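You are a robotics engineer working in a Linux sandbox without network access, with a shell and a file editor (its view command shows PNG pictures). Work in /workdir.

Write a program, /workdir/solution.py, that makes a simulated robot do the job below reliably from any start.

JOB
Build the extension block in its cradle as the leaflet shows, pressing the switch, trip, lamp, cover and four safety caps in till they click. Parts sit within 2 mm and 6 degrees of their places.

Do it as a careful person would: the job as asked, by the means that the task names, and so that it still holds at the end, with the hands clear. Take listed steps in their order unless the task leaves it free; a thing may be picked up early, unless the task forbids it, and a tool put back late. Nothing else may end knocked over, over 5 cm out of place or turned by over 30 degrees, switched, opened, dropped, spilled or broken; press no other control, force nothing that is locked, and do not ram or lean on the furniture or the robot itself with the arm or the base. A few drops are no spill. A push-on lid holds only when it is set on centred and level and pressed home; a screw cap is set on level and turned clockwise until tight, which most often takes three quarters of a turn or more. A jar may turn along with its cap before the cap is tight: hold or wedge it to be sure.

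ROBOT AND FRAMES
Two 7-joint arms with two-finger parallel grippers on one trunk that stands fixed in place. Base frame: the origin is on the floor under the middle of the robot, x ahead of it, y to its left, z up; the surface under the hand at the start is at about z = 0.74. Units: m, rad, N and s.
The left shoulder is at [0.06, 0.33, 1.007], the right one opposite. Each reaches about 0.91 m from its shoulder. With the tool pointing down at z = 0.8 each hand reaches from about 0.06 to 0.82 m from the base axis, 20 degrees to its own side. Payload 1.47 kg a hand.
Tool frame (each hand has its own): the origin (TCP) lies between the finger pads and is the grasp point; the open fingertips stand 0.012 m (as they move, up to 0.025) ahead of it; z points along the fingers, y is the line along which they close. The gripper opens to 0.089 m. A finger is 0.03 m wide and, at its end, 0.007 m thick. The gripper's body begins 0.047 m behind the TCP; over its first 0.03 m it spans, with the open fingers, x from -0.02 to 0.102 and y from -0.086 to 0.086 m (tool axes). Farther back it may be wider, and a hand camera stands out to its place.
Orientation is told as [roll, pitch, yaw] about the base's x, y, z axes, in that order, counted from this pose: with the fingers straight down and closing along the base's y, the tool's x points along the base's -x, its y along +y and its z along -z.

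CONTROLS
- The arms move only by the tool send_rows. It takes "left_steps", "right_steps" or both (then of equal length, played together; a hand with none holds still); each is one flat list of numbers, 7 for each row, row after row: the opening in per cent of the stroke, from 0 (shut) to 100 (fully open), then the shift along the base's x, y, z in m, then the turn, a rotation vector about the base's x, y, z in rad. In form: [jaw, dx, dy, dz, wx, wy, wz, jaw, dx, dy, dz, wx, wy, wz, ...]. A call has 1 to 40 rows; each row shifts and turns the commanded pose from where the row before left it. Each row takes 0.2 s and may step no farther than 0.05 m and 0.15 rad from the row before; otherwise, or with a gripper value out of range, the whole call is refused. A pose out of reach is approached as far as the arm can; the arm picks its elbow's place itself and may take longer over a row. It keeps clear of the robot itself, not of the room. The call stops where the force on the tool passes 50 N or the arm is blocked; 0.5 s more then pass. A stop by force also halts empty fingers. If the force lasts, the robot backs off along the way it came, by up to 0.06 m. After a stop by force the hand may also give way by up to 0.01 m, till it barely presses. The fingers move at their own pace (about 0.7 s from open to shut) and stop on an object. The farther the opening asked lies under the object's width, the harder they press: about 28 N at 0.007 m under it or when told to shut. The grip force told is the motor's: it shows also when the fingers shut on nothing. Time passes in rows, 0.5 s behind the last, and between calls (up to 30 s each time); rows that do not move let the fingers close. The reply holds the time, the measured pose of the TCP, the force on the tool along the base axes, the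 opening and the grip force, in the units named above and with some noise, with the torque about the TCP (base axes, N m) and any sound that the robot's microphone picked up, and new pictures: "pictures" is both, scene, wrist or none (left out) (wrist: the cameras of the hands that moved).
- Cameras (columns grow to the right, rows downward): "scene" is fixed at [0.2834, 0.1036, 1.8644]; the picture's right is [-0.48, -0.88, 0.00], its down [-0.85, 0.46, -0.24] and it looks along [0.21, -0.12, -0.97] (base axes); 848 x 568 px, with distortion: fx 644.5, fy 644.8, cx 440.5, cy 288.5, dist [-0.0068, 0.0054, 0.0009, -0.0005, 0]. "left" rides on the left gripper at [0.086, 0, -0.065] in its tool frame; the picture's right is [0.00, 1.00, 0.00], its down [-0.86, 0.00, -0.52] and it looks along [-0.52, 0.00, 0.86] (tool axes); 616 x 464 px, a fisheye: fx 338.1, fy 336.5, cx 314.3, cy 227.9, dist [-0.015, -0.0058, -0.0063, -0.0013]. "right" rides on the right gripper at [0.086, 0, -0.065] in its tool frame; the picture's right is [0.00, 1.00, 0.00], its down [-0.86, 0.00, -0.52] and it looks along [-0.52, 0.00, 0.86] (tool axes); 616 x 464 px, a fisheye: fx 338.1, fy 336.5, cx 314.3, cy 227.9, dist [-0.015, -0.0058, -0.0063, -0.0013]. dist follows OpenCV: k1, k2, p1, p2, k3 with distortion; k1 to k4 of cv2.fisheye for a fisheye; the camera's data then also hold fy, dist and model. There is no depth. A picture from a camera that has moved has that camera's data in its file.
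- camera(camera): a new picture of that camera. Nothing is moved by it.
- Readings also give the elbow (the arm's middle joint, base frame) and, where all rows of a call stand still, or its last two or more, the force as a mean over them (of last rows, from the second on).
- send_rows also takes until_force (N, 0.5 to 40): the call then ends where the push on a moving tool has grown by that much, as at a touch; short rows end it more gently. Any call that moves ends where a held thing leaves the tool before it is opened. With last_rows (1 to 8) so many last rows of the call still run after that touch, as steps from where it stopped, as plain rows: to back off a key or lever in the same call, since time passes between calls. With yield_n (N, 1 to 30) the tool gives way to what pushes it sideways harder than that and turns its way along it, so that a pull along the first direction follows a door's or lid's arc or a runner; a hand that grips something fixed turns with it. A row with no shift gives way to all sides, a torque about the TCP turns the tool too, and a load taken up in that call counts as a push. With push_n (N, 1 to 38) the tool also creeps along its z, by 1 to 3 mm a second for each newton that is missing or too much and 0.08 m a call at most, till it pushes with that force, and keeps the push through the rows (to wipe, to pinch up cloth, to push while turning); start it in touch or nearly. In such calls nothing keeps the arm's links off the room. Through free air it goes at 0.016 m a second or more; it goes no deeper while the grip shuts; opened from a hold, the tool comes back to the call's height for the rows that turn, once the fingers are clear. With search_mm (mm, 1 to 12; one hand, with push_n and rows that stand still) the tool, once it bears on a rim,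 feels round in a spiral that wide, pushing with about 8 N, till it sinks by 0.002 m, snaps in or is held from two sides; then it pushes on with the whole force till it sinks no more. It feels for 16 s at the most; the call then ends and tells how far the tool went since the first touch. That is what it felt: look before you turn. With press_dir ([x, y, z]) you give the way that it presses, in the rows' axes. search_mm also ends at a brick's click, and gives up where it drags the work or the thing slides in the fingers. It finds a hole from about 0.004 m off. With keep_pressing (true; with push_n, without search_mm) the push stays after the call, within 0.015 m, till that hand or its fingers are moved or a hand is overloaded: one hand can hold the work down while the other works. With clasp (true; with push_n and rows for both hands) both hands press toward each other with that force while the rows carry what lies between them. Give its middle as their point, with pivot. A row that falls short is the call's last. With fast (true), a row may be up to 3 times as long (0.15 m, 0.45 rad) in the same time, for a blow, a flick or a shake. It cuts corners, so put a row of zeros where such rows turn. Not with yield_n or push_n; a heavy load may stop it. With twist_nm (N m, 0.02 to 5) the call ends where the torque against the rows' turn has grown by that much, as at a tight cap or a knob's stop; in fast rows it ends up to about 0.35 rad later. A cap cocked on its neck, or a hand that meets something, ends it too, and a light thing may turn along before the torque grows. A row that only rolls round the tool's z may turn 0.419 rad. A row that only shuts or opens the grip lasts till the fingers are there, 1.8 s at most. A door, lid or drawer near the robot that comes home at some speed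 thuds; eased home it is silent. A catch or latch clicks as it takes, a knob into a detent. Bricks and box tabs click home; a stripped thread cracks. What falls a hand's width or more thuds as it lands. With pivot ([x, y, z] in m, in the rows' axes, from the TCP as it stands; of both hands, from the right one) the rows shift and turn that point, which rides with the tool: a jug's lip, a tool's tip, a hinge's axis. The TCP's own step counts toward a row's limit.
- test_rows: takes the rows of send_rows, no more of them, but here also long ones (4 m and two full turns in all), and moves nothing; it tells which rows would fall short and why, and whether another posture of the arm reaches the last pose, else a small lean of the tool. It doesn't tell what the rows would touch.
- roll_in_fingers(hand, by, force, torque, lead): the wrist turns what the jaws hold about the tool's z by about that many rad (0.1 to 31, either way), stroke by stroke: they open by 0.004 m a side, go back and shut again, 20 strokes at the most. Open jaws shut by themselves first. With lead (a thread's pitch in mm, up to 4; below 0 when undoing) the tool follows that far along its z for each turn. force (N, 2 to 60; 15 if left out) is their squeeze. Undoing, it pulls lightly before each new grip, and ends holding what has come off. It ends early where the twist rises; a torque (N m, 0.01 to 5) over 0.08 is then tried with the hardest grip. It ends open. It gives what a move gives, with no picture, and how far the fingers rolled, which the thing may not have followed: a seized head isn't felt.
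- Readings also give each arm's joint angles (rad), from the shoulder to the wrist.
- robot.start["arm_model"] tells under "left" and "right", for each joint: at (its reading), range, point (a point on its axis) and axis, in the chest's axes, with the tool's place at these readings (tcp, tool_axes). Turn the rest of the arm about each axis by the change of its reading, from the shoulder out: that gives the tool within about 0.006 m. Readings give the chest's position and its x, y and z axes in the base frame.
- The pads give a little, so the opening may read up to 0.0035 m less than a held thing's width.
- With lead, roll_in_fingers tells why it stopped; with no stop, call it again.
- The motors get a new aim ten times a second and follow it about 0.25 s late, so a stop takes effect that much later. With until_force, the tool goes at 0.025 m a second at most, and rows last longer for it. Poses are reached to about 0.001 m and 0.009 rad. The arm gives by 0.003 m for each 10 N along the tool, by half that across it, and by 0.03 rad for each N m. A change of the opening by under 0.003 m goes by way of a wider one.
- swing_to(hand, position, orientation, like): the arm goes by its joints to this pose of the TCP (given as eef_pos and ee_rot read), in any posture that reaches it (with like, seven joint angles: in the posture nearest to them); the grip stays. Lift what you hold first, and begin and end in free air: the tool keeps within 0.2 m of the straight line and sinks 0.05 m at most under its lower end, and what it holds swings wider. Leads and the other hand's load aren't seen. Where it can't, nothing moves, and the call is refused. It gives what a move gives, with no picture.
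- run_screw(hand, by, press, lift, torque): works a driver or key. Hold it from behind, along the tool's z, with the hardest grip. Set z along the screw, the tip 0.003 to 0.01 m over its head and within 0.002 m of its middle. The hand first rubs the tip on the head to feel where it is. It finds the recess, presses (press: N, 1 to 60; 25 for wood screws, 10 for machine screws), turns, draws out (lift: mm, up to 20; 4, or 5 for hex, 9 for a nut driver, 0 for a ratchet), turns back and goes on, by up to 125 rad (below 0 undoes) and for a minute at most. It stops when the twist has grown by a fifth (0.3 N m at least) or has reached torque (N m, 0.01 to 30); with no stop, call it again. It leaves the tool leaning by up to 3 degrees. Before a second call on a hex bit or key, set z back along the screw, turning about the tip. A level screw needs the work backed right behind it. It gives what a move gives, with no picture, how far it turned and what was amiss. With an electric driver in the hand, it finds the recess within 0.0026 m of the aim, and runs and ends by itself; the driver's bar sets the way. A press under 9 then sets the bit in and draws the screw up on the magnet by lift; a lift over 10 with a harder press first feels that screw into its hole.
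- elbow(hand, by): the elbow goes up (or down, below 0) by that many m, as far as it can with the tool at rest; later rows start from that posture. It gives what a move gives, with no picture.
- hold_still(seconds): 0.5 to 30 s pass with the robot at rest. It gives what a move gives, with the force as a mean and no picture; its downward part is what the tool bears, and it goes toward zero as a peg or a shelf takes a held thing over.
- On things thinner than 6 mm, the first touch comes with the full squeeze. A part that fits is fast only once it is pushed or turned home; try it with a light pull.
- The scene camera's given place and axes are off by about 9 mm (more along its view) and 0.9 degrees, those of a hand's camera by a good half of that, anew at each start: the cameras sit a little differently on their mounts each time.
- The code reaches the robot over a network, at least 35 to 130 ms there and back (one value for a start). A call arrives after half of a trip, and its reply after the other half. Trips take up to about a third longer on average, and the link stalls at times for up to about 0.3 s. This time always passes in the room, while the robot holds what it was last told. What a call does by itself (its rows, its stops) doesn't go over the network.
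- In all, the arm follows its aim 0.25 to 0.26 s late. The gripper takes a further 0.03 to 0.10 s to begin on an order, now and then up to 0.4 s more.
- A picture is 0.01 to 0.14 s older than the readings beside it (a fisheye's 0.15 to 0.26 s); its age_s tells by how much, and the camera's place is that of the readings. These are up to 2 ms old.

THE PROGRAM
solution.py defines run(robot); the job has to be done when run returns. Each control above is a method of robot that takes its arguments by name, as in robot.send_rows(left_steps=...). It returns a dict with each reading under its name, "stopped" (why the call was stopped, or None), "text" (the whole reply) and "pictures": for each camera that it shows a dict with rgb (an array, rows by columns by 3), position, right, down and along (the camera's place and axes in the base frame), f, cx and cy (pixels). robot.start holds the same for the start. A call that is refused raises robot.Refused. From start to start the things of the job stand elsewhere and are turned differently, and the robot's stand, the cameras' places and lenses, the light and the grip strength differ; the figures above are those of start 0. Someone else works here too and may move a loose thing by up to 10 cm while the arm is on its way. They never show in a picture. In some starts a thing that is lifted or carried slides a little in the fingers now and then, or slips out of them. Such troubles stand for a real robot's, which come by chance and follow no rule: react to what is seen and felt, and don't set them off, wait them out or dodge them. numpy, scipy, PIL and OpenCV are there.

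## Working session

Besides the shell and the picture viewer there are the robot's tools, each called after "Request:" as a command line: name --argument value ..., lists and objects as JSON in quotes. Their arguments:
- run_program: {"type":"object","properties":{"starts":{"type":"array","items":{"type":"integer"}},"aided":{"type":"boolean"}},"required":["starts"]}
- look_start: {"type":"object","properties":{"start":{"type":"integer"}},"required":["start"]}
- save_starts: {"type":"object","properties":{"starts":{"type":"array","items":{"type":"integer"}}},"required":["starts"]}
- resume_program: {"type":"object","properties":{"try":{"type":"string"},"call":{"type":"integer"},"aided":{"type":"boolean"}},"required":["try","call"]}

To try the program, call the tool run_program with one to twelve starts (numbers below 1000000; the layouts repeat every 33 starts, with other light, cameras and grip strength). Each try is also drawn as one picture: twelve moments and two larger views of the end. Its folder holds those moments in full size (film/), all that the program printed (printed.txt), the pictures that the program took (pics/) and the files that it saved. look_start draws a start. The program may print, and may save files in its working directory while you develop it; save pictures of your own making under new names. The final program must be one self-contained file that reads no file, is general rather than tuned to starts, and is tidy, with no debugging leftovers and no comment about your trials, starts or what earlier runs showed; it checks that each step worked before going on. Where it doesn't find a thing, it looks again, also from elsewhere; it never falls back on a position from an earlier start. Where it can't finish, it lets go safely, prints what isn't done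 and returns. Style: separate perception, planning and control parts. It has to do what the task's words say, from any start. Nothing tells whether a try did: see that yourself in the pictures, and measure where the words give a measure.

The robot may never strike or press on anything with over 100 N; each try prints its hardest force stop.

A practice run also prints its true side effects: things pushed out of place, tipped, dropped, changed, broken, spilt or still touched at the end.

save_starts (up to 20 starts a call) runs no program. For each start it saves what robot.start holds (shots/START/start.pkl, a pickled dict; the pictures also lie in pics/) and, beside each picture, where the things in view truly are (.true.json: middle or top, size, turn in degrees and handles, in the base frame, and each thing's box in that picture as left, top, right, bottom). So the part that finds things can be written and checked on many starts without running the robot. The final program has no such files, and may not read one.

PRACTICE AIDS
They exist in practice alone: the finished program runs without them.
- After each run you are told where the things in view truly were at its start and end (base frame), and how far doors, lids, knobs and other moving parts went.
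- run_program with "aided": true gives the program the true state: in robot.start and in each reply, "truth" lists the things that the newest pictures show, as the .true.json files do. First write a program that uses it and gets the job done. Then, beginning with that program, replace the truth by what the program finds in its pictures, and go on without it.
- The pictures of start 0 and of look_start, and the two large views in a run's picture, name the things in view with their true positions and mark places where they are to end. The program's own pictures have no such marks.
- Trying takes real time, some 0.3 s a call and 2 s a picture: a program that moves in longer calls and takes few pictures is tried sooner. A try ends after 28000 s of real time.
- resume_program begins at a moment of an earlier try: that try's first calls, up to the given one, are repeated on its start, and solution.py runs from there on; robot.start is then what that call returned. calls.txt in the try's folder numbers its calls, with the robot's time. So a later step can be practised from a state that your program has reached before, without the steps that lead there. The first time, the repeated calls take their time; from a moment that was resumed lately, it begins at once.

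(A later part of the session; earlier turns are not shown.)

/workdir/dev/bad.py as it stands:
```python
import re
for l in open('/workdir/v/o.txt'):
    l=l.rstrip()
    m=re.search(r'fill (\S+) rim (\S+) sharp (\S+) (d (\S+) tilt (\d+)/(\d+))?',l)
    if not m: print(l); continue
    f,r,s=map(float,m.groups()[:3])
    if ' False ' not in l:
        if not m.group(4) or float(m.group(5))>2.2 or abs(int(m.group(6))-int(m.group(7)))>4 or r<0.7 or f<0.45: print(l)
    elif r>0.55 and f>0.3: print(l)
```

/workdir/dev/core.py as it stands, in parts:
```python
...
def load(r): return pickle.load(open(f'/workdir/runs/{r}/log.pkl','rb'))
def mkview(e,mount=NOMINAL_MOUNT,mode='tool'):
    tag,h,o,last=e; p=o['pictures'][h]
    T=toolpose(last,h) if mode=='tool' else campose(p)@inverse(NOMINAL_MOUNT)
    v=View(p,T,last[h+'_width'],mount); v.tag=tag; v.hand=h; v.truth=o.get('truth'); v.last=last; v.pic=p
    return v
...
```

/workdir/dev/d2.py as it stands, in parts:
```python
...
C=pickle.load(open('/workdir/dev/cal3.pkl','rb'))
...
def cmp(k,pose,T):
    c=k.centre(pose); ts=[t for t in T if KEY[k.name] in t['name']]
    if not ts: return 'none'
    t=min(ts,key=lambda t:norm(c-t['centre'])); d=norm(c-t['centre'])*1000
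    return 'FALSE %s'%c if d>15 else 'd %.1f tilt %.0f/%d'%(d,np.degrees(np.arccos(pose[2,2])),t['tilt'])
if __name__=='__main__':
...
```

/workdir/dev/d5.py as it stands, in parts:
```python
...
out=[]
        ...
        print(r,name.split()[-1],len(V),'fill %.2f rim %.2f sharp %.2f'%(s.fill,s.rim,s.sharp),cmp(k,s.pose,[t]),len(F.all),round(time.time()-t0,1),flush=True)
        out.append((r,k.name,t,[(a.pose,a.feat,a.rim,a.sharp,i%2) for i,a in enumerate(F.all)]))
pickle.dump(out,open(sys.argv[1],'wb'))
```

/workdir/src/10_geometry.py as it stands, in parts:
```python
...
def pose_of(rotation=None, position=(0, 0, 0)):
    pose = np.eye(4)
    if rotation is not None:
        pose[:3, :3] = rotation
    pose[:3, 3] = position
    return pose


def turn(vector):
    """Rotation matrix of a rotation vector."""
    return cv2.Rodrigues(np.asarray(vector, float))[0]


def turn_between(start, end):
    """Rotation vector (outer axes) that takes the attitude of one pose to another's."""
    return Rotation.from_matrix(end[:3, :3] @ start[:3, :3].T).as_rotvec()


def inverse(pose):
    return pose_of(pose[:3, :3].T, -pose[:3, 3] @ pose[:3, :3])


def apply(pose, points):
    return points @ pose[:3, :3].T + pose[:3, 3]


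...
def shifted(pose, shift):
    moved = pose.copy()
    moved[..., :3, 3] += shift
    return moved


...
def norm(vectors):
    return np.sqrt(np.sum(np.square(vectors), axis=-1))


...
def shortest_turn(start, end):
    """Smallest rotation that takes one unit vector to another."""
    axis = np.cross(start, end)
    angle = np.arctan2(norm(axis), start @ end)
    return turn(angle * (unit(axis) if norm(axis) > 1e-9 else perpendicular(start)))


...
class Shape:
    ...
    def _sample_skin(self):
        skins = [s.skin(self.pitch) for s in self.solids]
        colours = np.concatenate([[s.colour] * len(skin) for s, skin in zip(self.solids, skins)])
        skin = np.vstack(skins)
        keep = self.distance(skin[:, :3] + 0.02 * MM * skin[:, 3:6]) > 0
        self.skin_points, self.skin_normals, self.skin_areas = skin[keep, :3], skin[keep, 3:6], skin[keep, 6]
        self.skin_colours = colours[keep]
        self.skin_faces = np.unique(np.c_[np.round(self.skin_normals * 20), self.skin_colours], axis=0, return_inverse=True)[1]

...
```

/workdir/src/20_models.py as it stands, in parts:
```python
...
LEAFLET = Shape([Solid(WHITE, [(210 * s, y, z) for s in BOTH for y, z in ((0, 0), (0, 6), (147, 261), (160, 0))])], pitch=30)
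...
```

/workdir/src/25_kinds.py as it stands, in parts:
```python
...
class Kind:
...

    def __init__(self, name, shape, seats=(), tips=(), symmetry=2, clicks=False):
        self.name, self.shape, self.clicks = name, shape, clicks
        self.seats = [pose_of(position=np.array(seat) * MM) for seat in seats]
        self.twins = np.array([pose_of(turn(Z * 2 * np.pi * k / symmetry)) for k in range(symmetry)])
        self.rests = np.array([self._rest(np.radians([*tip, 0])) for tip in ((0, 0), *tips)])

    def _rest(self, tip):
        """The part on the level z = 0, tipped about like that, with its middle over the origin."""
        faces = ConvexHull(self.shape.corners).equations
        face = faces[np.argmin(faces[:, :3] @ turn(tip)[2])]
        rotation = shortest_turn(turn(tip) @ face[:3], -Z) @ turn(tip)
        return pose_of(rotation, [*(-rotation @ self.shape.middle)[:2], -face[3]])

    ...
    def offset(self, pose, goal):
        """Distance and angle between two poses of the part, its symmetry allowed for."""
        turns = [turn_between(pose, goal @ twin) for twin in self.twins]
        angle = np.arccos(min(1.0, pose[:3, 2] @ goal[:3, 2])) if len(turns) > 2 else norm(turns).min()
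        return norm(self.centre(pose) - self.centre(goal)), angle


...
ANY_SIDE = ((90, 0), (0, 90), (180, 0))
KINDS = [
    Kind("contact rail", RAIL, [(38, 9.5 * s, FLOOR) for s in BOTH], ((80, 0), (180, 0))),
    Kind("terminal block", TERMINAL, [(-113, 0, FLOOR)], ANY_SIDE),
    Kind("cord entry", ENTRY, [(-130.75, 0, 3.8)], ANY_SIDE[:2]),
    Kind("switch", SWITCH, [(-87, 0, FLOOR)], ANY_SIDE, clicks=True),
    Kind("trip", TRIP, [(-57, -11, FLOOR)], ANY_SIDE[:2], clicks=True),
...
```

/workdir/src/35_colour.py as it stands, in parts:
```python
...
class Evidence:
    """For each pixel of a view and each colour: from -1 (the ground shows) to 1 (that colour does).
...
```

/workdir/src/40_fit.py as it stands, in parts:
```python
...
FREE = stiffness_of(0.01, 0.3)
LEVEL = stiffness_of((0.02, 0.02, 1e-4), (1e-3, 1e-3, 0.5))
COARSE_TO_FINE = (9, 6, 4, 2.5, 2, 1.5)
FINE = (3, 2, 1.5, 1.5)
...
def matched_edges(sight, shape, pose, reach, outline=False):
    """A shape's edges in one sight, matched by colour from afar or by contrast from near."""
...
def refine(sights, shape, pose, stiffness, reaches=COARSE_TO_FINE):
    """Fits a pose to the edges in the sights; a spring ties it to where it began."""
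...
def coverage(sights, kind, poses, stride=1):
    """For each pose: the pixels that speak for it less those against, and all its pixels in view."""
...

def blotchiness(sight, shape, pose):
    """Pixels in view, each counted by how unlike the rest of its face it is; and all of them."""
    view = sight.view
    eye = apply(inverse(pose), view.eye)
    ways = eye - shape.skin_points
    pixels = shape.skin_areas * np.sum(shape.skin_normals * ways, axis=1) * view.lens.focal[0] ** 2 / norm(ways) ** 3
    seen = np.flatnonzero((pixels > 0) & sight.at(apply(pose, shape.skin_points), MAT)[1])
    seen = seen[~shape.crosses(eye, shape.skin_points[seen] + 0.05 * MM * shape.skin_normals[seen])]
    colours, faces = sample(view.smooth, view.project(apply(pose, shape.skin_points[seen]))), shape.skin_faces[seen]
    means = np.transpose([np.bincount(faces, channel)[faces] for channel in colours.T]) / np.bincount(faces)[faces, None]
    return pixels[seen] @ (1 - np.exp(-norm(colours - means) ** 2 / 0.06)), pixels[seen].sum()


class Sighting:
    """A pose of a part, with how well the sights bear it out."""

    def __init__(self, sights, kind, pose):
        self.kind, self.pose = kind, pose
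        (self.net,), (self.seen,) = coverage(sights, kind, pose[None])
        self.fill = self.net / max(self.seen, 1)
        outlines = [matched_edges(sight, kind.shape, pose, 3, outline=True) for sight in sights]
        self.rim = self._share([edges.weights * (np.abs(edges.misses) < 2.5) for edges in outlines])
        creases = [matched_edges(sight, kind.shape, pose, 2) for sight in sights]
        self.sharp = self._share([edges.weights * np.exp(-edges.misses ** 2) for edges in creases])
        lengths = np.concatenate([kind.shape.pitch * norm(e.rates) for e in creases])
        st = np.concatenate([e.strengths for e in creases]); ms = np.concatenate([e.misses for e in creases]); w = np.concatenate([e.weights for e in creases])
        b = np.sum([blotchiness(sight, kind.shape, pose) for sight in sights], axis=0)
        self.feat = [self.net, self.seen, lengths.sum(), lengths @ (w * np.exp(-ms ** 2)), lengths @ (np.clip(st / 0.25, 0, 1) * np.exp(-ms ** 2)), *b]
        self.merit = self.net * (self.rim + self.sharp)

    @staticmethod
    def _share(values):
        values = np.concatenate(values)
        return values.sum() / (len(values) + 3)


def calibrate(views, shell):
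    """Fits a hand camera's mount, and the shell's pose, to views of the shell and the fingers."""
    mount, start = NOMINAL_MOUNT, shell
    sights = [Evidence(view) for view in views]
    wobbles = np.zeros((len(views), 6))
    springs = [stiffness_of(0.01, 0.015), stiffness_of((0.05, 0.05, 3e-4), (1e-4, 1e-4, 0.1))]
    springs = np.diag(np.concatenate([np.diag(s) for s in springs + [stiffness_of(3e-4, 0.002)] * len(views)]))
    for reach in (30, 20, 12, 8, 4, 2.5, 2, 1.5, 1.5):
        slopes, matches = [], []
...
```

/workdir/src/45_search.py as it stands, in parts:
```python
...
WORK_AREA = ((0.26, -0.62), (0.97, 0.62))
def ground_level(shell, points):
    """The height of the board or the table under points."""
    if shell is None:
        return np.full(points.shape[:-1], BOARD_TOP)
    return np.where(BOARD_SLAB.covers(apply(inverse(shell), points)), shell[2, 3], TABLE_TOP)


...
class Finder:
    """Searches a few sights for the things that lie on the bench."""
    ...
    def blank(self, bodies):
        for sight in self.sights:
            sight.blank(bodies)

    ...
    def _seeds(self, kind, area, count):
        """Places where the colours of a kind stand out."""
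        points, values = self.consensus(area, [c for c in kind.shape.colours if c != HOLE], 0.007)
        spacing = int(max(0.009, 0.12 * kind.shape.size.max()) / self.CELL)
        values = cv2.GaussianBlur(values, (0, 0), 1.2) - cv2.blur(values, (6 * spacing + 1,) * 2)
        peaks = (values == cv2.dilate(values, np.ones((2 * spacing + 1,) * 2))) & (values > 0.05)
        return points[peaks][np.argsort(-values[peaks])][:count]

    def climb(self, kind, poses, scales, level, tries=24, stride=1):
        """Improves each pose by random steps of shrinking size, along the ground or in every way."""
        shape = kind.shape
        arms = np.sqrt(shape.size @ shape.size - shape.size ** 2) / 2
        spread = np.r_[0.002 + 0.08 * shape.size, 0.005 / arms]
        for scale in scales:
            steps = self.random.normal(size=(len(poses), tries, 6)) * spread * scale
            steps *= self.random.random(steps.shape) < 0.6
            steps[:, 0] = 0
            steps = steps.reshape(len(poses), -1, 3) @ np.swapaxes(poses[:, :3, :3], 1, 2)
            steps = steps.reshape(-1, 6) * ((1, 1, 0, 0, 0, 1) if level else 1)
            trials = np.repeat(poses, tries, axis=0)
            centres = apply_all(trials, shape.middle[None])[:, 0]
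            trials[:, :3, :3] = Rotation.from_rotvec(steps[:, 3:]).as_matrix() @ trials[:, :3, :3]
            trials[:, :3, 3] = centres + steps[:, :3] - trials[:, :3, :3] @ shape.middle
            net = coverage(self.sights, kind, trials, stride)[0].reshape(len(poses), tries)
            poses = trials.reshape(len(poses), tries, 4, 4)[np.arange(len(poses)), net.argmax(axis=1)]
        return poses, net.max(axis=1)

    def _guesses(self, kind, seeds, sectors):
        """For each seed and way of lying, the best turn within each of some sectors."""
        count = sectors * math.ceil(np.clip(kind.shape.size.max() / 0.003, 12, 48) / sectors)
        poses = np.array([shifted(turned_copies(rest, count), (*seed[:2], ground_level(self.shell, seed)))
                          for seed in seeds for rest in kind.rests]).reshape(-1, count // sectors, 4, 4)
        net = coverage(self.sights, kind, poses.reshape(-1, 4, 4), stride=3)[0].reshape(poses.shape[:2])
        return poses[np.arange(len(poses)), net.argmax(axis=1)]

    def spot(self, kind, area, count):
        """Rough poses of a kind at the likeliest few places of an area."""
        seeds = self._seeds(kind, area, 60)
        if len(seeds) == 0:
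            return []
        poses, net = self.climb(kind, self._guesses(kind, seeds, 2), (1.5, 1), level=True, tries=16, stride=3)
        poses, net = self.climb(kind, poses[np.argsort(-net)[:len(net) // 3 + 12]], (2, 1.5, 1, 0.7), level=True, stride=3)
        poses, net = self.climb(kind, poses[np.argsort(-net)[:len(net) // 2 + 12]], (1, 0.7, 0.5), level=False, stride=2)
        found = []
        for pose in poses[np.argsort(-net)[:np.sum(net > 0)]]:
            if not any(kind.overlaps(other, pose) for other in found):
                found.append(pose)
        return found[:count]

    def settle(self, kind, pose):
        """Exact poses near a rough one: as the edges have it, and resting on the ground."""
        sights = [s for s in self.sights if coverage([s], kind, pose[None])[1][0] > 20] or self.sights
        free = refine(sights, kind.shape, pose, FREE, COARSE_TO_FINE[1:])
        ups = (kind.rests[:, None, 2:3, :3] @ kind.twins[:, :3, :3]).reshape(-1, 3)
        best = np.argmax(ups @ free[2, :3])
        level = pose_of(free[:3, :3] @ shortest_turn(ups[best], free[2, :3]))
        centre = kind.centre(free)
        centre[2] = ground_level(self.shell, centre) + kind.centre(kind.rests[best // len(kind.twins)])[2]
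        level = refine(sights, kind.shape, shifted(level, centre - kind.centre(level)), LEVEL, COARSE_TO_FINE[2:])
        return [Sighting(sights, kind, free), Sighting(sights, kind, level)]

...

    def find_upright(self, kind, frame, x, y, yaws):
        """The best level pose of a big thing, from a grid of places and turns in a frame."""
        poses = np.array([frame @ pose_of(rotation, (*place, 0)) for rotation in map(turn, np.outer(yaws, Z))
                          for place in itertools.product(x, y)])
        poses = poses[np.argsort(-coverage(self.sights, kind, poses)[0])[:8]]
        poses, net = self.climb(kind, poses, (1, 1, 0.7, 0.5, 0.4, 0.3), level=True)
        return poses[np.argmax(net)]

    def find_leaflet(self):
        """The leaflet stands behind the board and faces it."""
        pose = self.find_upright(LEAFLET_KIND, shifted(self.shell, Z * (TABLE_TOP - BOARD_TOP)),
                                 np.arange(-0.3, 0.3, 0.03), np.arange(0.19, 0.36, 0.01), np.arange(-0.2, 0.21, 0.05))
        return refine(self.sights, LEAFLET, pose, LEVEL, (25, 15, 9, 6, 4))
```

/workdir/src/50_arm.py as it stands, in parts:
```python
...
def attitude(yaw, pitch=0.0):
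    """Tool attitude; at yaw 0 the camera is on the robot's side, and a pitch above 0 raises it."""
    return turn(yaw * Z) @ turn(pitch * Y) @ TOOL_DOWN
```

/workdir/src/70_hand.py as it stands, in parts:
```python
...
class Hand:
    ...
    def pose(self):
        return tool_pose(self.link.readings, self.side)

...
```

View /workdir/v/a.png

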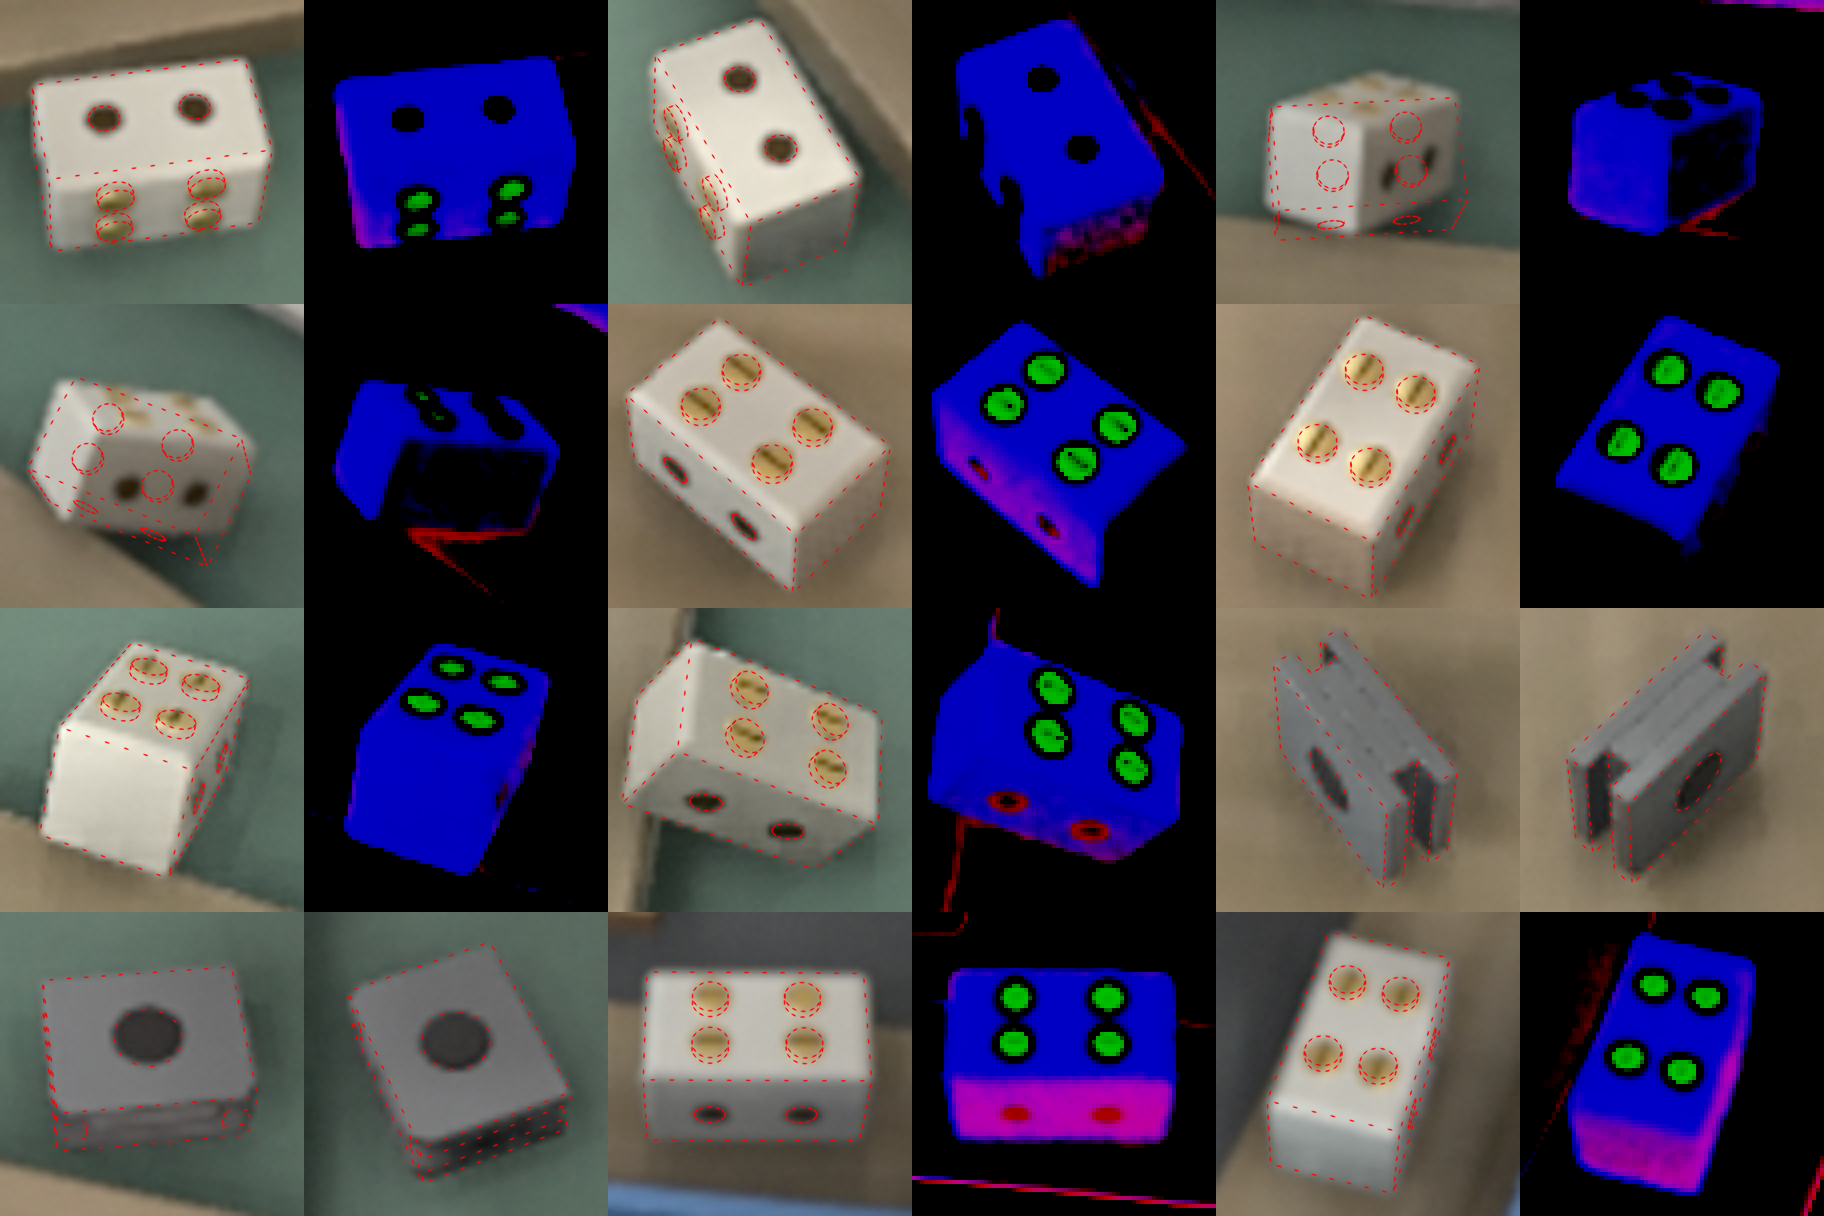

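```bash
cd /workdir && python - <<'E'
s=open('/workdir/src/25_kinds.py').read()
s=s.replace('''        self.twins = np.array([pose_of(turn(Z * 2 * np.pi * k / symmetry)) for k in range(symmetry)])
''','''        self.round = symmetry > 2
        self.twins = np.array([self._about_middle(turn(Z * 2 * np.pi * k / symmetry) @ turn(X * np.pi * flip))
                               for flip in range(1 + reversible) for k in range(symmetry)])
        self.lookalikes = [self._about_middle(rotation) for rotation in Rotation.create_group("O").as_matrix()
                           if (np.abs(np.abs(rotation) @ shape.size / shape.size - 1) < 0.25).all()]
''').replace("symmetry=2, clicks=False","symmetry=2, reversible=False, clicks=False")
s=s.replace('''    def _rest(self''','''    def _about_middle(self, rotation):
        return pose_of(rotation, self.shape.middle - rotation @ self.shape.middle)

    def _rest(self''')
s=s.replace('''        turns = [turn_between(pose, goal @ twin) for twin in self.twins]
        angle = np.arccos(min(1.0, pose[:3, 2] @ goal[:3, 2])) if len(turns) > 2 else norm(turns).min()
        return norm(self.centre(pose) - self.centre(goal)), angle
''','''        likeness = (np.sum(pose[:3, :3] * (goal @ self.twins)[:, :3, :3], axis=(1, 2)).max() - 1) / 2
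        angle = np.arccos(np.clip(pose[:3, 2] @ goal[:3, 2] if self.round else likeness, -1, 1))
        return norm(self.centre(pose) - self.centre(goal)), angle
''')
s=s.replace("3.8)], ANY_SIDE[:2])","3.8)], ANY_SIDE[:2], reversible=True)")
open('/workdir/src/25_kinds.py','w').write(s)

s=open('/workdir/src/10_geometry.py').read()
a=s.index("        self.skin_faces"); b=s.index("\n",a); s=s[:a]+s[b+1:]
open('/workdir/src/10_geometry.py','w').write(s)

s=open('/workdir/src/40_fit.py').read()
a=s.index("def blotchiness"); b=s.index("def calibrate")
s=s[:a]+'''class Sighting:
    """A pose of a part, with how well the sights bear it out."""

    def __init__(self, sights, kind, pose):
        self.kind, self.pose = kind, pose
        (net,), (self.seen,) = coverage(sights, kind, pose[None])
        self.fill = net / max(self.seen, 1)
        outline, self.rim = self._support([matched_edges(s, kind.shape, pose, 3, outline=True) for s in sights], 2.5)
        creases, self.sharp = self._support([matched_edges(s, kind.shape, pose, 2) for s in sights], 1.0)
        self.merit = net + 8 * outline + 12 * creases
        self.feat = [net, outline, creases, self.seen]

    def _support(self, matches, tolerance):
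        """The length in pixels of the edges that were found in place, and their share."""
        lengths = np.concatenate([self.kind.shape.pitch * norm(edges.rates) for edges in matches])
        found = lengths @ np.concatenate([edges.weights * np.exp(-(edges.misses / tolerance) ** 2) for edges in matches])
        return found, found / (lengths.sum() + 10)

    @property
    def trust(self):
        """Above 1 for a thing that is really there."""
        return min(self.fill / 0.15, self.rim / 0.45, self.sharp / 0.4)


'''+s[b:]
open('/workdir/src/40_fit.py','w').write(s)

s=open('/workdir/src/45_search.py').read()
a=s.index("    def settle"); b=s.index("    def find_upright")
s=s[:a]+'''    def _showing(self, kind, pose):
        return [sight for sight in self.sights if coverage([sight], kind, pose[None])[1][0] > 20] or self.sights

    def fit(self, kind, pose, reaches=COARSE_TO_FINE[1:]):
        """The sighting nearest to a rough pose."""
        sights = self._showing(kind, pose)
        return Sighting(sights, kind, refine(sights, kind.shape, pose, FREE, reaches))

    def settle(self, free):
        """A sighting made to rest on the ground, unless the part clearly leans on something."""
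        kind, sights = free.kind, self._showing(free.kind, free.pose)
        ups = (kind.rests[:, None, 2:3, :3] @ kind.twins[:, :3, :3]).reshape(-1, 3)
        best = np.argmax(ups @ free.pose[2, :3])
        level = pose_of(shortest_turn(free.pose[:3, :3] @ ups[best], Z) @ free.pose[:3, :3])
        centre = kind.centre(free.pose)
        centre[2] = ground_level(self.shell, centre) + kind.centre(kind.rests[best // len(kind.twins)])[2]
        level = Sighting(sights, kind, refine(sights, kind.shape, shifted(level, centre - kind.centre(level)), LEVEL, FINE))
        apart = norm(apply(level.pose, kind.shape.corners) - apply(free.pose, kind.shape.corners)).max()
        return level if level.merit > free.merit * (0.9 if apart < 0.003 else 0.98) else free

    def _best_of(self, kind, poses, count):
        net, rivals = coverage(self.sights, kind, np.array(poses))[0], []
        for k in np.argsort(-net):
            if net[k] >= net.max() - 0.4 * abs(net.max()) and all(kind.offset(poses[k], r)[1] > 0.25 for r in rivals):
                rivals.append(poses[k])
        self.all += [self.fit(kind, rival) for rival in rivals[:count]]
        return max(self.all, key=lambda sighting: sighting.merit)

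    def examine(self, kind, pose):
        """Tries every way of lying at the place of a rough pose; gives the best sighting."""
        self.all = []
        level = self._guesses(kind, [kind.centre(pose)], 4)
        level = self.climb(kind, level, (1, 1, 0.7, 0.5, 0.4, 0.3), level=True, stride=2)[0]
        loose = self.climb(kind, np.array([pose, *level]), (1, 1, 0.7, 0.7, 0.5, 0.4, 0.3, 0.2), level=False, tries=32, stride=2)[0]
        best = self._best_of(kind, [pose, *level, *loose], 10)
        return self.settle(self._best_of(kind, [best.pose @ flip for flip in kind.lookalikes], 8))

'''+s[b:]
open('/workdir/src/45_search.py','w').write(s)
E
sed -i 's/\[(a.pose,a.feat,a.rim,a.sharp,i%2) for i,a in enumerate(F.all)\]/[(a.pose,a.feat,a.rim,a.sharp,0) for i,a in enumerate(F.all)]/' dev/d5.py
sed -i "s/np.degrees(np.arccos(pose\[2,2\]))/np.degrees(np.arccos(abs(pose[2,2]) if 'entry' in k.name else pose[2,2]))/" dev/d2.py
sed -i 's/r<0.7 or f<0.45/r<0.6 or f<0.35 or s<0.5/; s/r>0.55 and f>0.3/r>0.4 and f>0.12 and s>0.35/' dev/bad.py
(python dev/d5.py v/h1.pkl 009_start0 009_start4 009_start9 010_start1 010_start3 010_start7 > v/o1.txt &  python dev/d5.py v/h2.pkl 010_start10 010_start14 010_start21 010_start23 010_start26 010_start30 010_start31 > v/o2.txt; wait); cat v/o1.txt v/o2.txt > v/o.txt; python dev/bad.py
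python - <<'E'
exec(open('/workdir/dev/core.py').read())
O=pickle.load(open('/workdir/v/h1.pkl','rb'))+pickle.load(open('/workdir/v/h2.pkl','rb'))
K={k.name:k for k in KINDS}
for w in ((1,8,12),(1,0,12),(1,8,24),(1,0,30),(1,16,12),(0,1,1),(0,0,1)):
    M=[]
    for r,n,t,H in O:
        F=np.array([h[1][:3] for h in H])@w; tilt=np.array([np.degrees(np.arccos(h[0][2,2])) for h in H])
        if 'entry' in n: tilt=np.minimum(tilt,180-tilt)
        e=abs(tilt-t['tilt']); M.append((round(float(np.r_[F[e<12],0].max()/np.r_[F[e>25],1].max()),2),r[4:],n.split()[-1]))
    print(w,sorted(M)[:7])
E
```

```text
009_start0 rail 2 fill 0.30 rim 0.70 sharp 0.80 d 1.1 tilt 3/4 3 1.5
009_start9 block 2 fill 0.30 rim 0.55 sharp 0.57 d 0.6 tilt 25/25 14 1.2
009_start9 cap 2 fill 0.77 rim 0.81 sharp 0.43 d 0.7 tilt 133/132 18 1.6
009_start9 cap 2 fill 0.85 rim 0.72 sharp 0.49 d 0.7 tilt 0/0 18 1.6
010_start3 cap 2 fill 0.75 rim 0.57 sharp 0.55 d 0.5 tilt 40/39 18 1.8
010_start7 rail 2 fill 0.90 rim 0.74 sharp 0.80 d 3.7 tilt 90/90 7 0.9
010_start31 cap 2 fill 0.86 rim 0.94 sharp 0.47 d 0.9 tilt 0/0 18 1.6
010_start31 cap 2 fill 0.85 rim 0.76 sharp 0.45 d 0.9 tilt 0/0 18 1.5
(1, 8, 12) [(0.0, 'start0', 'rail'), (0.0, 'start31', 'rail'), (1.06, 'start31', 'cap'), (1.07, 'start31', 'cap'), (1.09, 'start7', 'cap'), (1.1, 'start31', 'cap'), (1.1, 'start9', 'cap')]
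(1, 0, 12) [(0.0, 'start0', 'rail'), (0.0, 'start31', 'rail'), (1.01, 'start31', 'cap'), (1.03, 'start31', 'cap'), (1.08, 'start7', 'cap'), (1.08, 'start9', 'cap'), (1.09, 'start31', 'cap')]
(1, 8, 24) [(0.0, 'start0', 'rail'), (0.0, 'start31', 'rail'), (1.03, 'start31', 'cap'), (1.06, 'start31', 'cap'), (1.09, 'start7', 'cap'), (1.1, 'start31', 'cap'), (1.12, 'start9', 'cap')]
(1, 0, 30) [(0.0, 'start0', 'rail'), (0.0, 'start31', 'rail'), (1.0, 'start31', 'cap'), (1.03, 'start31', 'cap'), (1.09, 'start7', 'cap'), (1.1, 'start31', 'cap'), (1.11, 'start9', 'cap')]
(1, 16, 12) [(0.0, 'start0', 'rail'), (0.0, 'start31', 'rail'), (1.08, 'start31', 'cap'), (1.09, 'start7', 'cap'), (1.1, 'start31', 'cap'), (1.11, 'start31', 'cap'), (1.11, 'start7', 'rail')]
(0, 1, 1) [(0.0, 'start0', 'rail'), (0.0, 'start31', 'rail'), (1.08, 'start31', 'cap'), (1.11, 'start7', 'cap'), (1.12, 'start31', 'cap'), (1.12, 'start31', 'cap'), (1.16, 'start7', 'rail')]
(0, 0, 1) [(0.0, 'start0', 'rail'), (0.0, 'start31', 'rail'), (0.98, 'start31', 'cap'), (1.03, 'start31', 'cap'), (1.1, 'start31', 'cap'), (1.1, 'start7', 'cap'), (1.15, 'start0', 'cap')]
```

```bash
cd /workdir && cat > dev/d3.py <<'E'
exec(open('/workdir/dev/d2.py').read().split("if __name__")[0])
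for r in sys.argv[1:]:
    L=load(r); B=C[(r,'left')][1]
    V=[mkview(e,C[(r,e[1])][0]) for e in L if e[0]=='survey']; T=list({(t['name'],tuple(t['centre'])):t for v in V for t in v.truth}.values())
    t1=t0=time.time(); F=Finder([Evidence(v,B) for v in V],B); p=F.find_leaflet(); d=inverse(B)@p
    F.blank([(LEAFLET,p)])
    for k in sorted(KINDS,key=lambda k:-k.shape.skin_areas.sum()):
        t0=time.time(); n=len(k.seats); S=sorted([F.fit(k,p) for p in F.spot(k,WORK_AREA,n+3)],key=lambda s:-s.merit*min(1,s.trust))
        for i,s in enumerate(S): print(r,k.name.split()[-1],i<n,'%6d seen %6d fill %.2f rim %.2f sharp %.2f'%(s.merit,s.seen,s.fill,s.rim,s.sharp),cmp(k,s.pose,T),'t',round(time.time()-t0,1))
        if len(S)<n: print(r,k.name,'True MISSING')
        F.blank([(k.shape,s.pose) for s in S[:n]])
    print(r,time.time()-t1)
E
(python dev/d3.py 009_start0 009_start4 009_start9 010_start1 010_start3 010_start7 > v/o1.txt &  python dev/d3.py 010_start10 010_start14 010_start21 010_start23 010_start26 010_start30 010_start31 > v/o2.txt; wait); cat v/o1.txt v/o2.txt > v/o.txt
sed 's/>2.2 or abs(int(m.group(6))-int(m.group(7)))>4/>4/; s/r<0.6 or f<0.35 or s<0.5/r<0.5 or f<0.2 or s<0.35/' dev/bad.py > dev/bad2.py; python dev/bad2.py
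```

```text
009_start0 cover False  82812 seen  33495 fill 0.40 rim 0.52 sharp 0.37 FALSE [ 0.647 -0.295  0.778] t 5.4
009_start0 switch False   8537 seen   1775 fill 0.26 rim 0.52 sharp 0.39 FALSE [0.786 0.38  0.744] t 3.4
009_start0 32.7399742603302
009_start4 cover False  78003 seen  33468 fill 0.42 rim 0.42 sharp 0.37 FALSE [ 0.62  -0.239  0.777] t 4.3
009_start4 safety cap True MISSING
009_start4 lamp False   1468 seen    194 fill 0.30 rim 0.45 sharp 0.50 FALSE [ 0.781 -0.541  0.751] t 0.9
009_start4 24.51140785217285
009_start9 block True   8230 seen   1829 fill 0.20 rim 0.56 sharp 0.44 FALSE [0.571 0.32  0.759] t 2.4
009_start9 block False   4503 seen    775 fill 0.64 rim 0.75 sharp 0.55 d 1.8 tilt 169/25 t 2.4
009_start9 entry True   3015 seen    718 fill 0.15 rim 0.27 sharp 0.27 FALSE [ 0.458 -0.578  0.747] t 1.6
009_start9 24.277408361434937
010_start1 cover False  93676 seen  41574 fill 0.25 rim 0.60 sharp 0.45 FALSE [ 0.677 -0.315  0.778] t 2.5
010_start1 block False   1200 seen    300 fill 0.35 rim 0.42 sharp 0.38 FALSE [ 0.854 -0.525  0.747] t 1.4
010_start1 20.614640712738037
010_start3 cover False 111770 seen  49315 fill 0.39 rim 0.62 sharp 0.44 FALSE [ 0.676 -0.215  0.778] t 3.1
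010_start3 rail False   7253 seen    610 fill 0.28 rim 0.56 sharp 0.63 FALSE [0.646 0.601 0.742] t 1.7
010_start3 rail False   6347 seen    681 fill 0.25 rim 0.60 sharp 0.54 FALSE [0.686 0.552 0.741] t 1.7
010_start3 rail False   2765 seen    215 fill 0.43 rim 0.59 sharp 0.64 FALSE [0.732 0.589 0.746] t 1.7
010_start3 lamp False    927 seen    112 fill 0.49 rim 0.70 sharp 0.45 FALSE [ 0.83  -0.543  0.745] t 0.7
010_start3 20.178189992904663
010_start7 block False   4868 seen   1383 fill 0.94 rim 0.63 sharp 0.40 FALSE [ 0.709 -0.137  0.76 ] t 2.2
010_start7 19.92450189590454
010_start10 cover False  61058 seen  23344 fill 0.13 rim 0.52 sharp 0.47 FALSE [ 0.634 -0.432  0.779] t 5.2
010_start10 switch False   6851 seen   1835 fill 0.21 rim 0.42 sharp 0.39 FALSE [0.789 0.33  0.746] t 3.5
010_start10 block False   7824 seen   2432 fill 0.17 rim 0.53 sharp 0.42 FALSE [ 0.678 -0.106  0.757] t 2.8
010_start10 32.47004842758179
010_start14 cover False  95133 seen  51037 fill 0.28 rim 0.53 sharp 0.39 FALSE [ 0.678 -0.26   0.777] t 2.9
010_start14 rail False  21249 seen   4900 fill 0.72 rim 0.72 sharp 0.46 d 5.3 tilt 30/94 t 1.8
010_start14 rail False  21137 seen   5035 fill 0.67 rim 0.62 sharp 0.48 d 3.4 tilt 106/94 t 1.8
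010_start14 block False   1202 seen    341 fill 0.20 rim 0.44 sharp 0.37 FALSE [ 0.861 -0.479  0.742] t 1.3
010_start14 21.162441730499268
010_start21 insert True  15530 seen   4798 fill 0.92 rim 0.76 sharp 0.51 d 5.2 tilt 2/13 t 2.9
010_start21 rail False  34419 seen   4874 fill 0.59 rim 0.63 sharp 0.62 d 3.7 tilt 178/0 t 1.6
010_start21 22.78319525718689
010_start23 cover True  90346 seen  43762 fill 0.24 rim 0.56 sharp 0.43 FALSE [ 0.677 -0.301  0.779] t 3.1
010_start23 cover False  36315 seen   9642 fill 0.51 rim 0.47 sharp 0.37 FALSE [0.938 0.059 0.749] t 3.1
010_start23 insert True  12396 seen   4585 fill 0.69 rim 0.58 sharp 0.34 d 3.9 tilt 23/13 t 3.0
010_start23 block True   7842 seen   2053 fill 0.26 rim 0.55 sharp 0.48 FALSE [0.718 0.137 0.757] t 2.3
010_start23 block False   6323 seen   1762 fill 0.62 rim 0.49 sharp 0.42 FALSE [ 0.706 -0.172  0.756] t 2.3
010_start23 entry True   3729 seen   1688 fill 0.14 rim 0.33 sharp 0.26 FALSE [ 0.709 -0.175  0.751] t 1.7
010_start23 23.416571140289307
010_start26 cover False 122233 seen  61816 fill 0.38 rim 0.57 sharp 0.38 FALSE [ 0.632 -0.215  0.777] t 3.4
010_start26 insert False   4424 seen   1965 fill 0.34 rim 0.42 sharp 0.37 FALSE [ 0.633 -0.594  0.751] t 2.4
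010_start26 safety cap True MISSING
010_start26 block False   5304 seen   1208 fill 0.15 rim 0.61 sharp 0.37 FALSE [0.512 0.205 0.763] t 1.7
010_start26 20.298228979110718
010_start30 cover True  80887 seen  49674 fill 0.30 rim 0.33 sharp 0.37 FALSE [ 0.659 -0.208  0.777] t 2.9
010_start30 safety cap True MISSING
010_start30 20.90733814239502
010_start31 rail False   2243 seen    261 fill 0.17 rim 0.48 sharp 0.63 FALSE [0.745 0.597 0.748] t 1.8
010_start31 block False   3304 seen    352 fill 0.79 rim 0.58 sharp 0.72 FALSE [ 0.648 -0.174  0.755] t 2.1
010_start31 block False   1732 seen    318 fill 0.43 rim 0.56 sharp 0.52 FALSE [ 0.64  -0.213  0.754] t 2.1
010_start31 21.93156361579895
```

```bash
cd /workdir && python - <<'E'
s=open('/workdir/src/45_search.py').read()
a=s.index("        spacing = int(max(0.009"); b=s.index("    def climb")
s=s[:a]+'''        spacing = int(max(0.009, 0.12 * kind.shape.size.max()) / self.CELL)
        blur = 0.28 * np.median(kind.shape.size) / self.CELL
        values = cv2.GaussianBlur(values, (0, 0), blur) - cv2.GaussianBlur(values, (0, 0), 4 * blur)
        peaks = (values == cv2.dilate(values, np.ones((2 * spacing + 1,) * 2))) & (values > 0.04)
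        return points[peaks][np.argsort(-values[peaks])][:count]

'''+s[b:]
a=s.index("        poses, net = self.climb(kind, self._guesses(kind, seeds, 2)"); b=s.index("        found = []")
s=s[:a]+'''        poses = self._guesses(kind, seeds, 2).reshape(len(seeds), -1, 4, 4)
        for scales, level, places, each in (((1.5, 1), True, 30, 4), ((2, 1.5, 1, 0.7), True, 16, 2), ((1, 0.7, 0.5), False, 16, 1)):
            moved, net = self.climb(kind, poses.reshape(-1, 4, 4), scales, level, stride=3)
            net = net.reshape(poses.shape[:2])
            kept = np.argsort(-net.max(axis=1))[:places, None]
            kept = kept, np.argsort(-net[kept[:, 0]], axis=1)[:, :each]
            poses, net = moved.reshape(poses.shape)[kept], net[kept]
'''+s[b:]
s=s.replace("for pose in poses[np.argsort(-net)[:np.sum(net > 0)]]:","for pose in poses[net > 0]:")
a=s.index("    def _best_of"); b=s.index("    def find_upright")
s=s[:a]+'''    def _fit_best(self, kind, poses, count):
        """Sightings from those poses that have enough colour for them and differ in attitude."""
        net, rivals = coverage(self.sights, kind, np.array(poses))[0], []
        for k in np.argsort(-net):
            if net[k] >= net.max() - 0.4 * abs(net.max()) and all(kind.offset(poses[k], r)[1] > 0.25 for r in rivals):
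                rivals.append(poses[k])
        return [self.fit(kind, rival) for rival in rivals[:count]]

    def examine(self, kind, pose):
        """Tries every way of lying at the place of a rough pose; gives the best sighting."""
        level = self._guesses(kind, [kind.centre(pose)], 4)
        level = self.climb(kind, level, (1.5, 1, 0.7, 0.5, 0.4, 0.3), level=True, stride=2)[0]
        loose = self.climb(kind, np.array([pose, *level]), (1, 1, 0.7, 0.7, 0.5, 0.4, 0.3, 0.2), level=False, stride=2)[0]
        return self.confirm(max(self._fit_best(kind, [pose, *level, *loose], 8), key=Sighting.rank))

    def confirm(self, sighting):
        """The best of a sighting and those attitudes that look much like it."""
        others = self._fit_best(sighting.kind, [sighting.pose @ flip for flip in sighting.kind.lookalikes], 8)
        return self.settle(max(sighting, *others, key=Sighting.rank))

    def take_stock(self, wanted, area=WORK_AREA):
        """Sightings of the kinds in a list, big ones first; what is found hides what is behind it."""
        wanted, found = list(wanted), []
        for least_skin in (0.02, 0.003, 0, 0):
            kinds = [kind for kind in KINDS if kind in wanted and kind.shape.skin_areas.sum() > least_skin]
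            rivals = [self.fit(kind, pose) for kind in kinds for pose in self.spot(kind, area, wanted.count(kind) + 3)]
            for rival in sorted(rivals, key=lambda sighting: -sighting.quality):
                if rival.kind in wanted and rival.trust > 0.6 \\
                        and coverage(self.sights, rival.kind, rival.pose[None])[1][0] > 0.5 * rival.seen:
                    sighting = self.examine(rival.kind, rival.pose)
                    if sighting.trust > 1:
                        wanted.remove(sighting.kind)
                        found.append(sighting)
                        self.blank([(sighting.kind.shape, sighting.pose)])
        return found

'''+s[b:]
open('/workdir/src/45_search.py','w').write(s)
s=open('/workdir/src/40_fit.py').read()
s=s.replace("        self.feat = [net, outline, creases, self.seen]\n","")
s=s.replace('''    @property
    def trust(self):''','''    def rank(self):
        return self.merit

    @property
    def quality(self):
        return self.rim * self.sharp * np.clip(self.fill / 0.45, 0, 1) * self.seen / (self.seen + 400)

    @property
    def trust(self):''')
open('/workdir/src/40_fit.py','w').write(s)
E
cat > dev/d3.py <<'E'
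exec(open('/workdir/dev/d2.py').read().split("if __name__")[0])
for r in sys.argv[1:]:
    L=load(r); B=C[(r,'left')][1]
    V=[mkview(e,C[(r,e[1])][0]) for e in L if e[0]=='survey']; T=list({(t['name'],tuple(t['centre'])):t for v in V for t in v.truth}.values())
    t1=t0=time.time(); F=Finder([Evidence(v,B) for v in V],B); p=F.find_leaflet(); d=inverse(B)@p
    F.blank([(LEAFLET,p)])
    S=F.take_stock([k for k in KINDS for _ in k.seats])
    for s in S: print(r,s.kind.name.split()[-1],'%6d seen %6d fill %.2f rim %.2f sharp %.2f'%(s.merit,s.seen,s.fill,s.rim,s.sharp),cmp(s.kind,s.pose,T))
    print(r,len(S),round(time.time()-t1))
    pickle.dump((B,p,[(s.kind.name,s.pose) for s in S]),open(f'/workdir/v/stock_{r}.pkl','wb'))
E
(python dev/d3.py 009_start0 009_start4 009_start9 010_start1 010_start3 010_start7 > v/o1.txt &  python dev/d3.py 010_start10 010_start14 010_start21 010_start23 010_start26 010_start30 010_start31 > v/o2.txt; wait); cat v/o1.txt v/o2.txt > v/o.txt
sed 's/>2.2 or abs(int(m.group(6))-int(m.group(7)))>4/>3 or abs(int(m.group(6))-int(m.group(7)))>9/; s/r<0.6 or f<0.35 or s<0.5/r<0.6 or f<0.25 or s<0.45/' dev/bad.py > dev/bad2.py; python dev/bad2.py
```

```text
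009_start0 16 73
009_start4 rail  36060 seen   2572 fill 0.65 rim 0.74 sharp 0.72 d 4.1 tilt 5/0
009_start4 16 56
009_start9 insert  13258 seen   3398 fill 0.69 rim 0.54 sharp 0.58 d 1.0 tilt 0/0
009_start9 switch  14694 seen   2885 fill 0.57 rim 0.66 sharp 0.54 d 3.6 tilt 3/0
009_start9 cap  10596 seen   2305 fill 0.73 rim 0.71 sharp 0.55 d 2.7 tilt 174/0
009_start9 16 64
010_start1 cap   9527 seen   1670 fill 0.70 rim 0.79 sharp 0.68 d 2.2 tilt 174/0
010_start1 16 48
010_start3 16 55
010_start7 rail  33472 seen   6078 fill 0.88 rim 0.81 sharp 0.66 d 0.6 tilt 63/90
010_start7 16 47
010_start10 16 70
010_start14 rail  26459 seen   4993 fill 0.79 rim 0.88 sharp 0.66 d 1.0 tilt 76/94
010_start14 15 58
010_start21 entry   5777 seen    697 fill 0.61 rim 0.70 sharp 0.75 d 4.2 tilt 15/0
010_start21 16 55
010_start23 16 51
010_start26 switch   9454 seen   1897 fill 0.63 rim 0.72 sharp 0.65 d 5.3 tilt 178/90
010_start26 trip   6496 seen   1072 fill 0.42 rim 0.59 sharp 0.73 d 2.9 tilt 2/0
010_start26 16 52
010_start30 16 47
010_start31 rail  38937 seen   7755 fill 0.78 rim 0.78 sharp 0.58 d 0.6 tilt 59/80
010_start31 16 54
```

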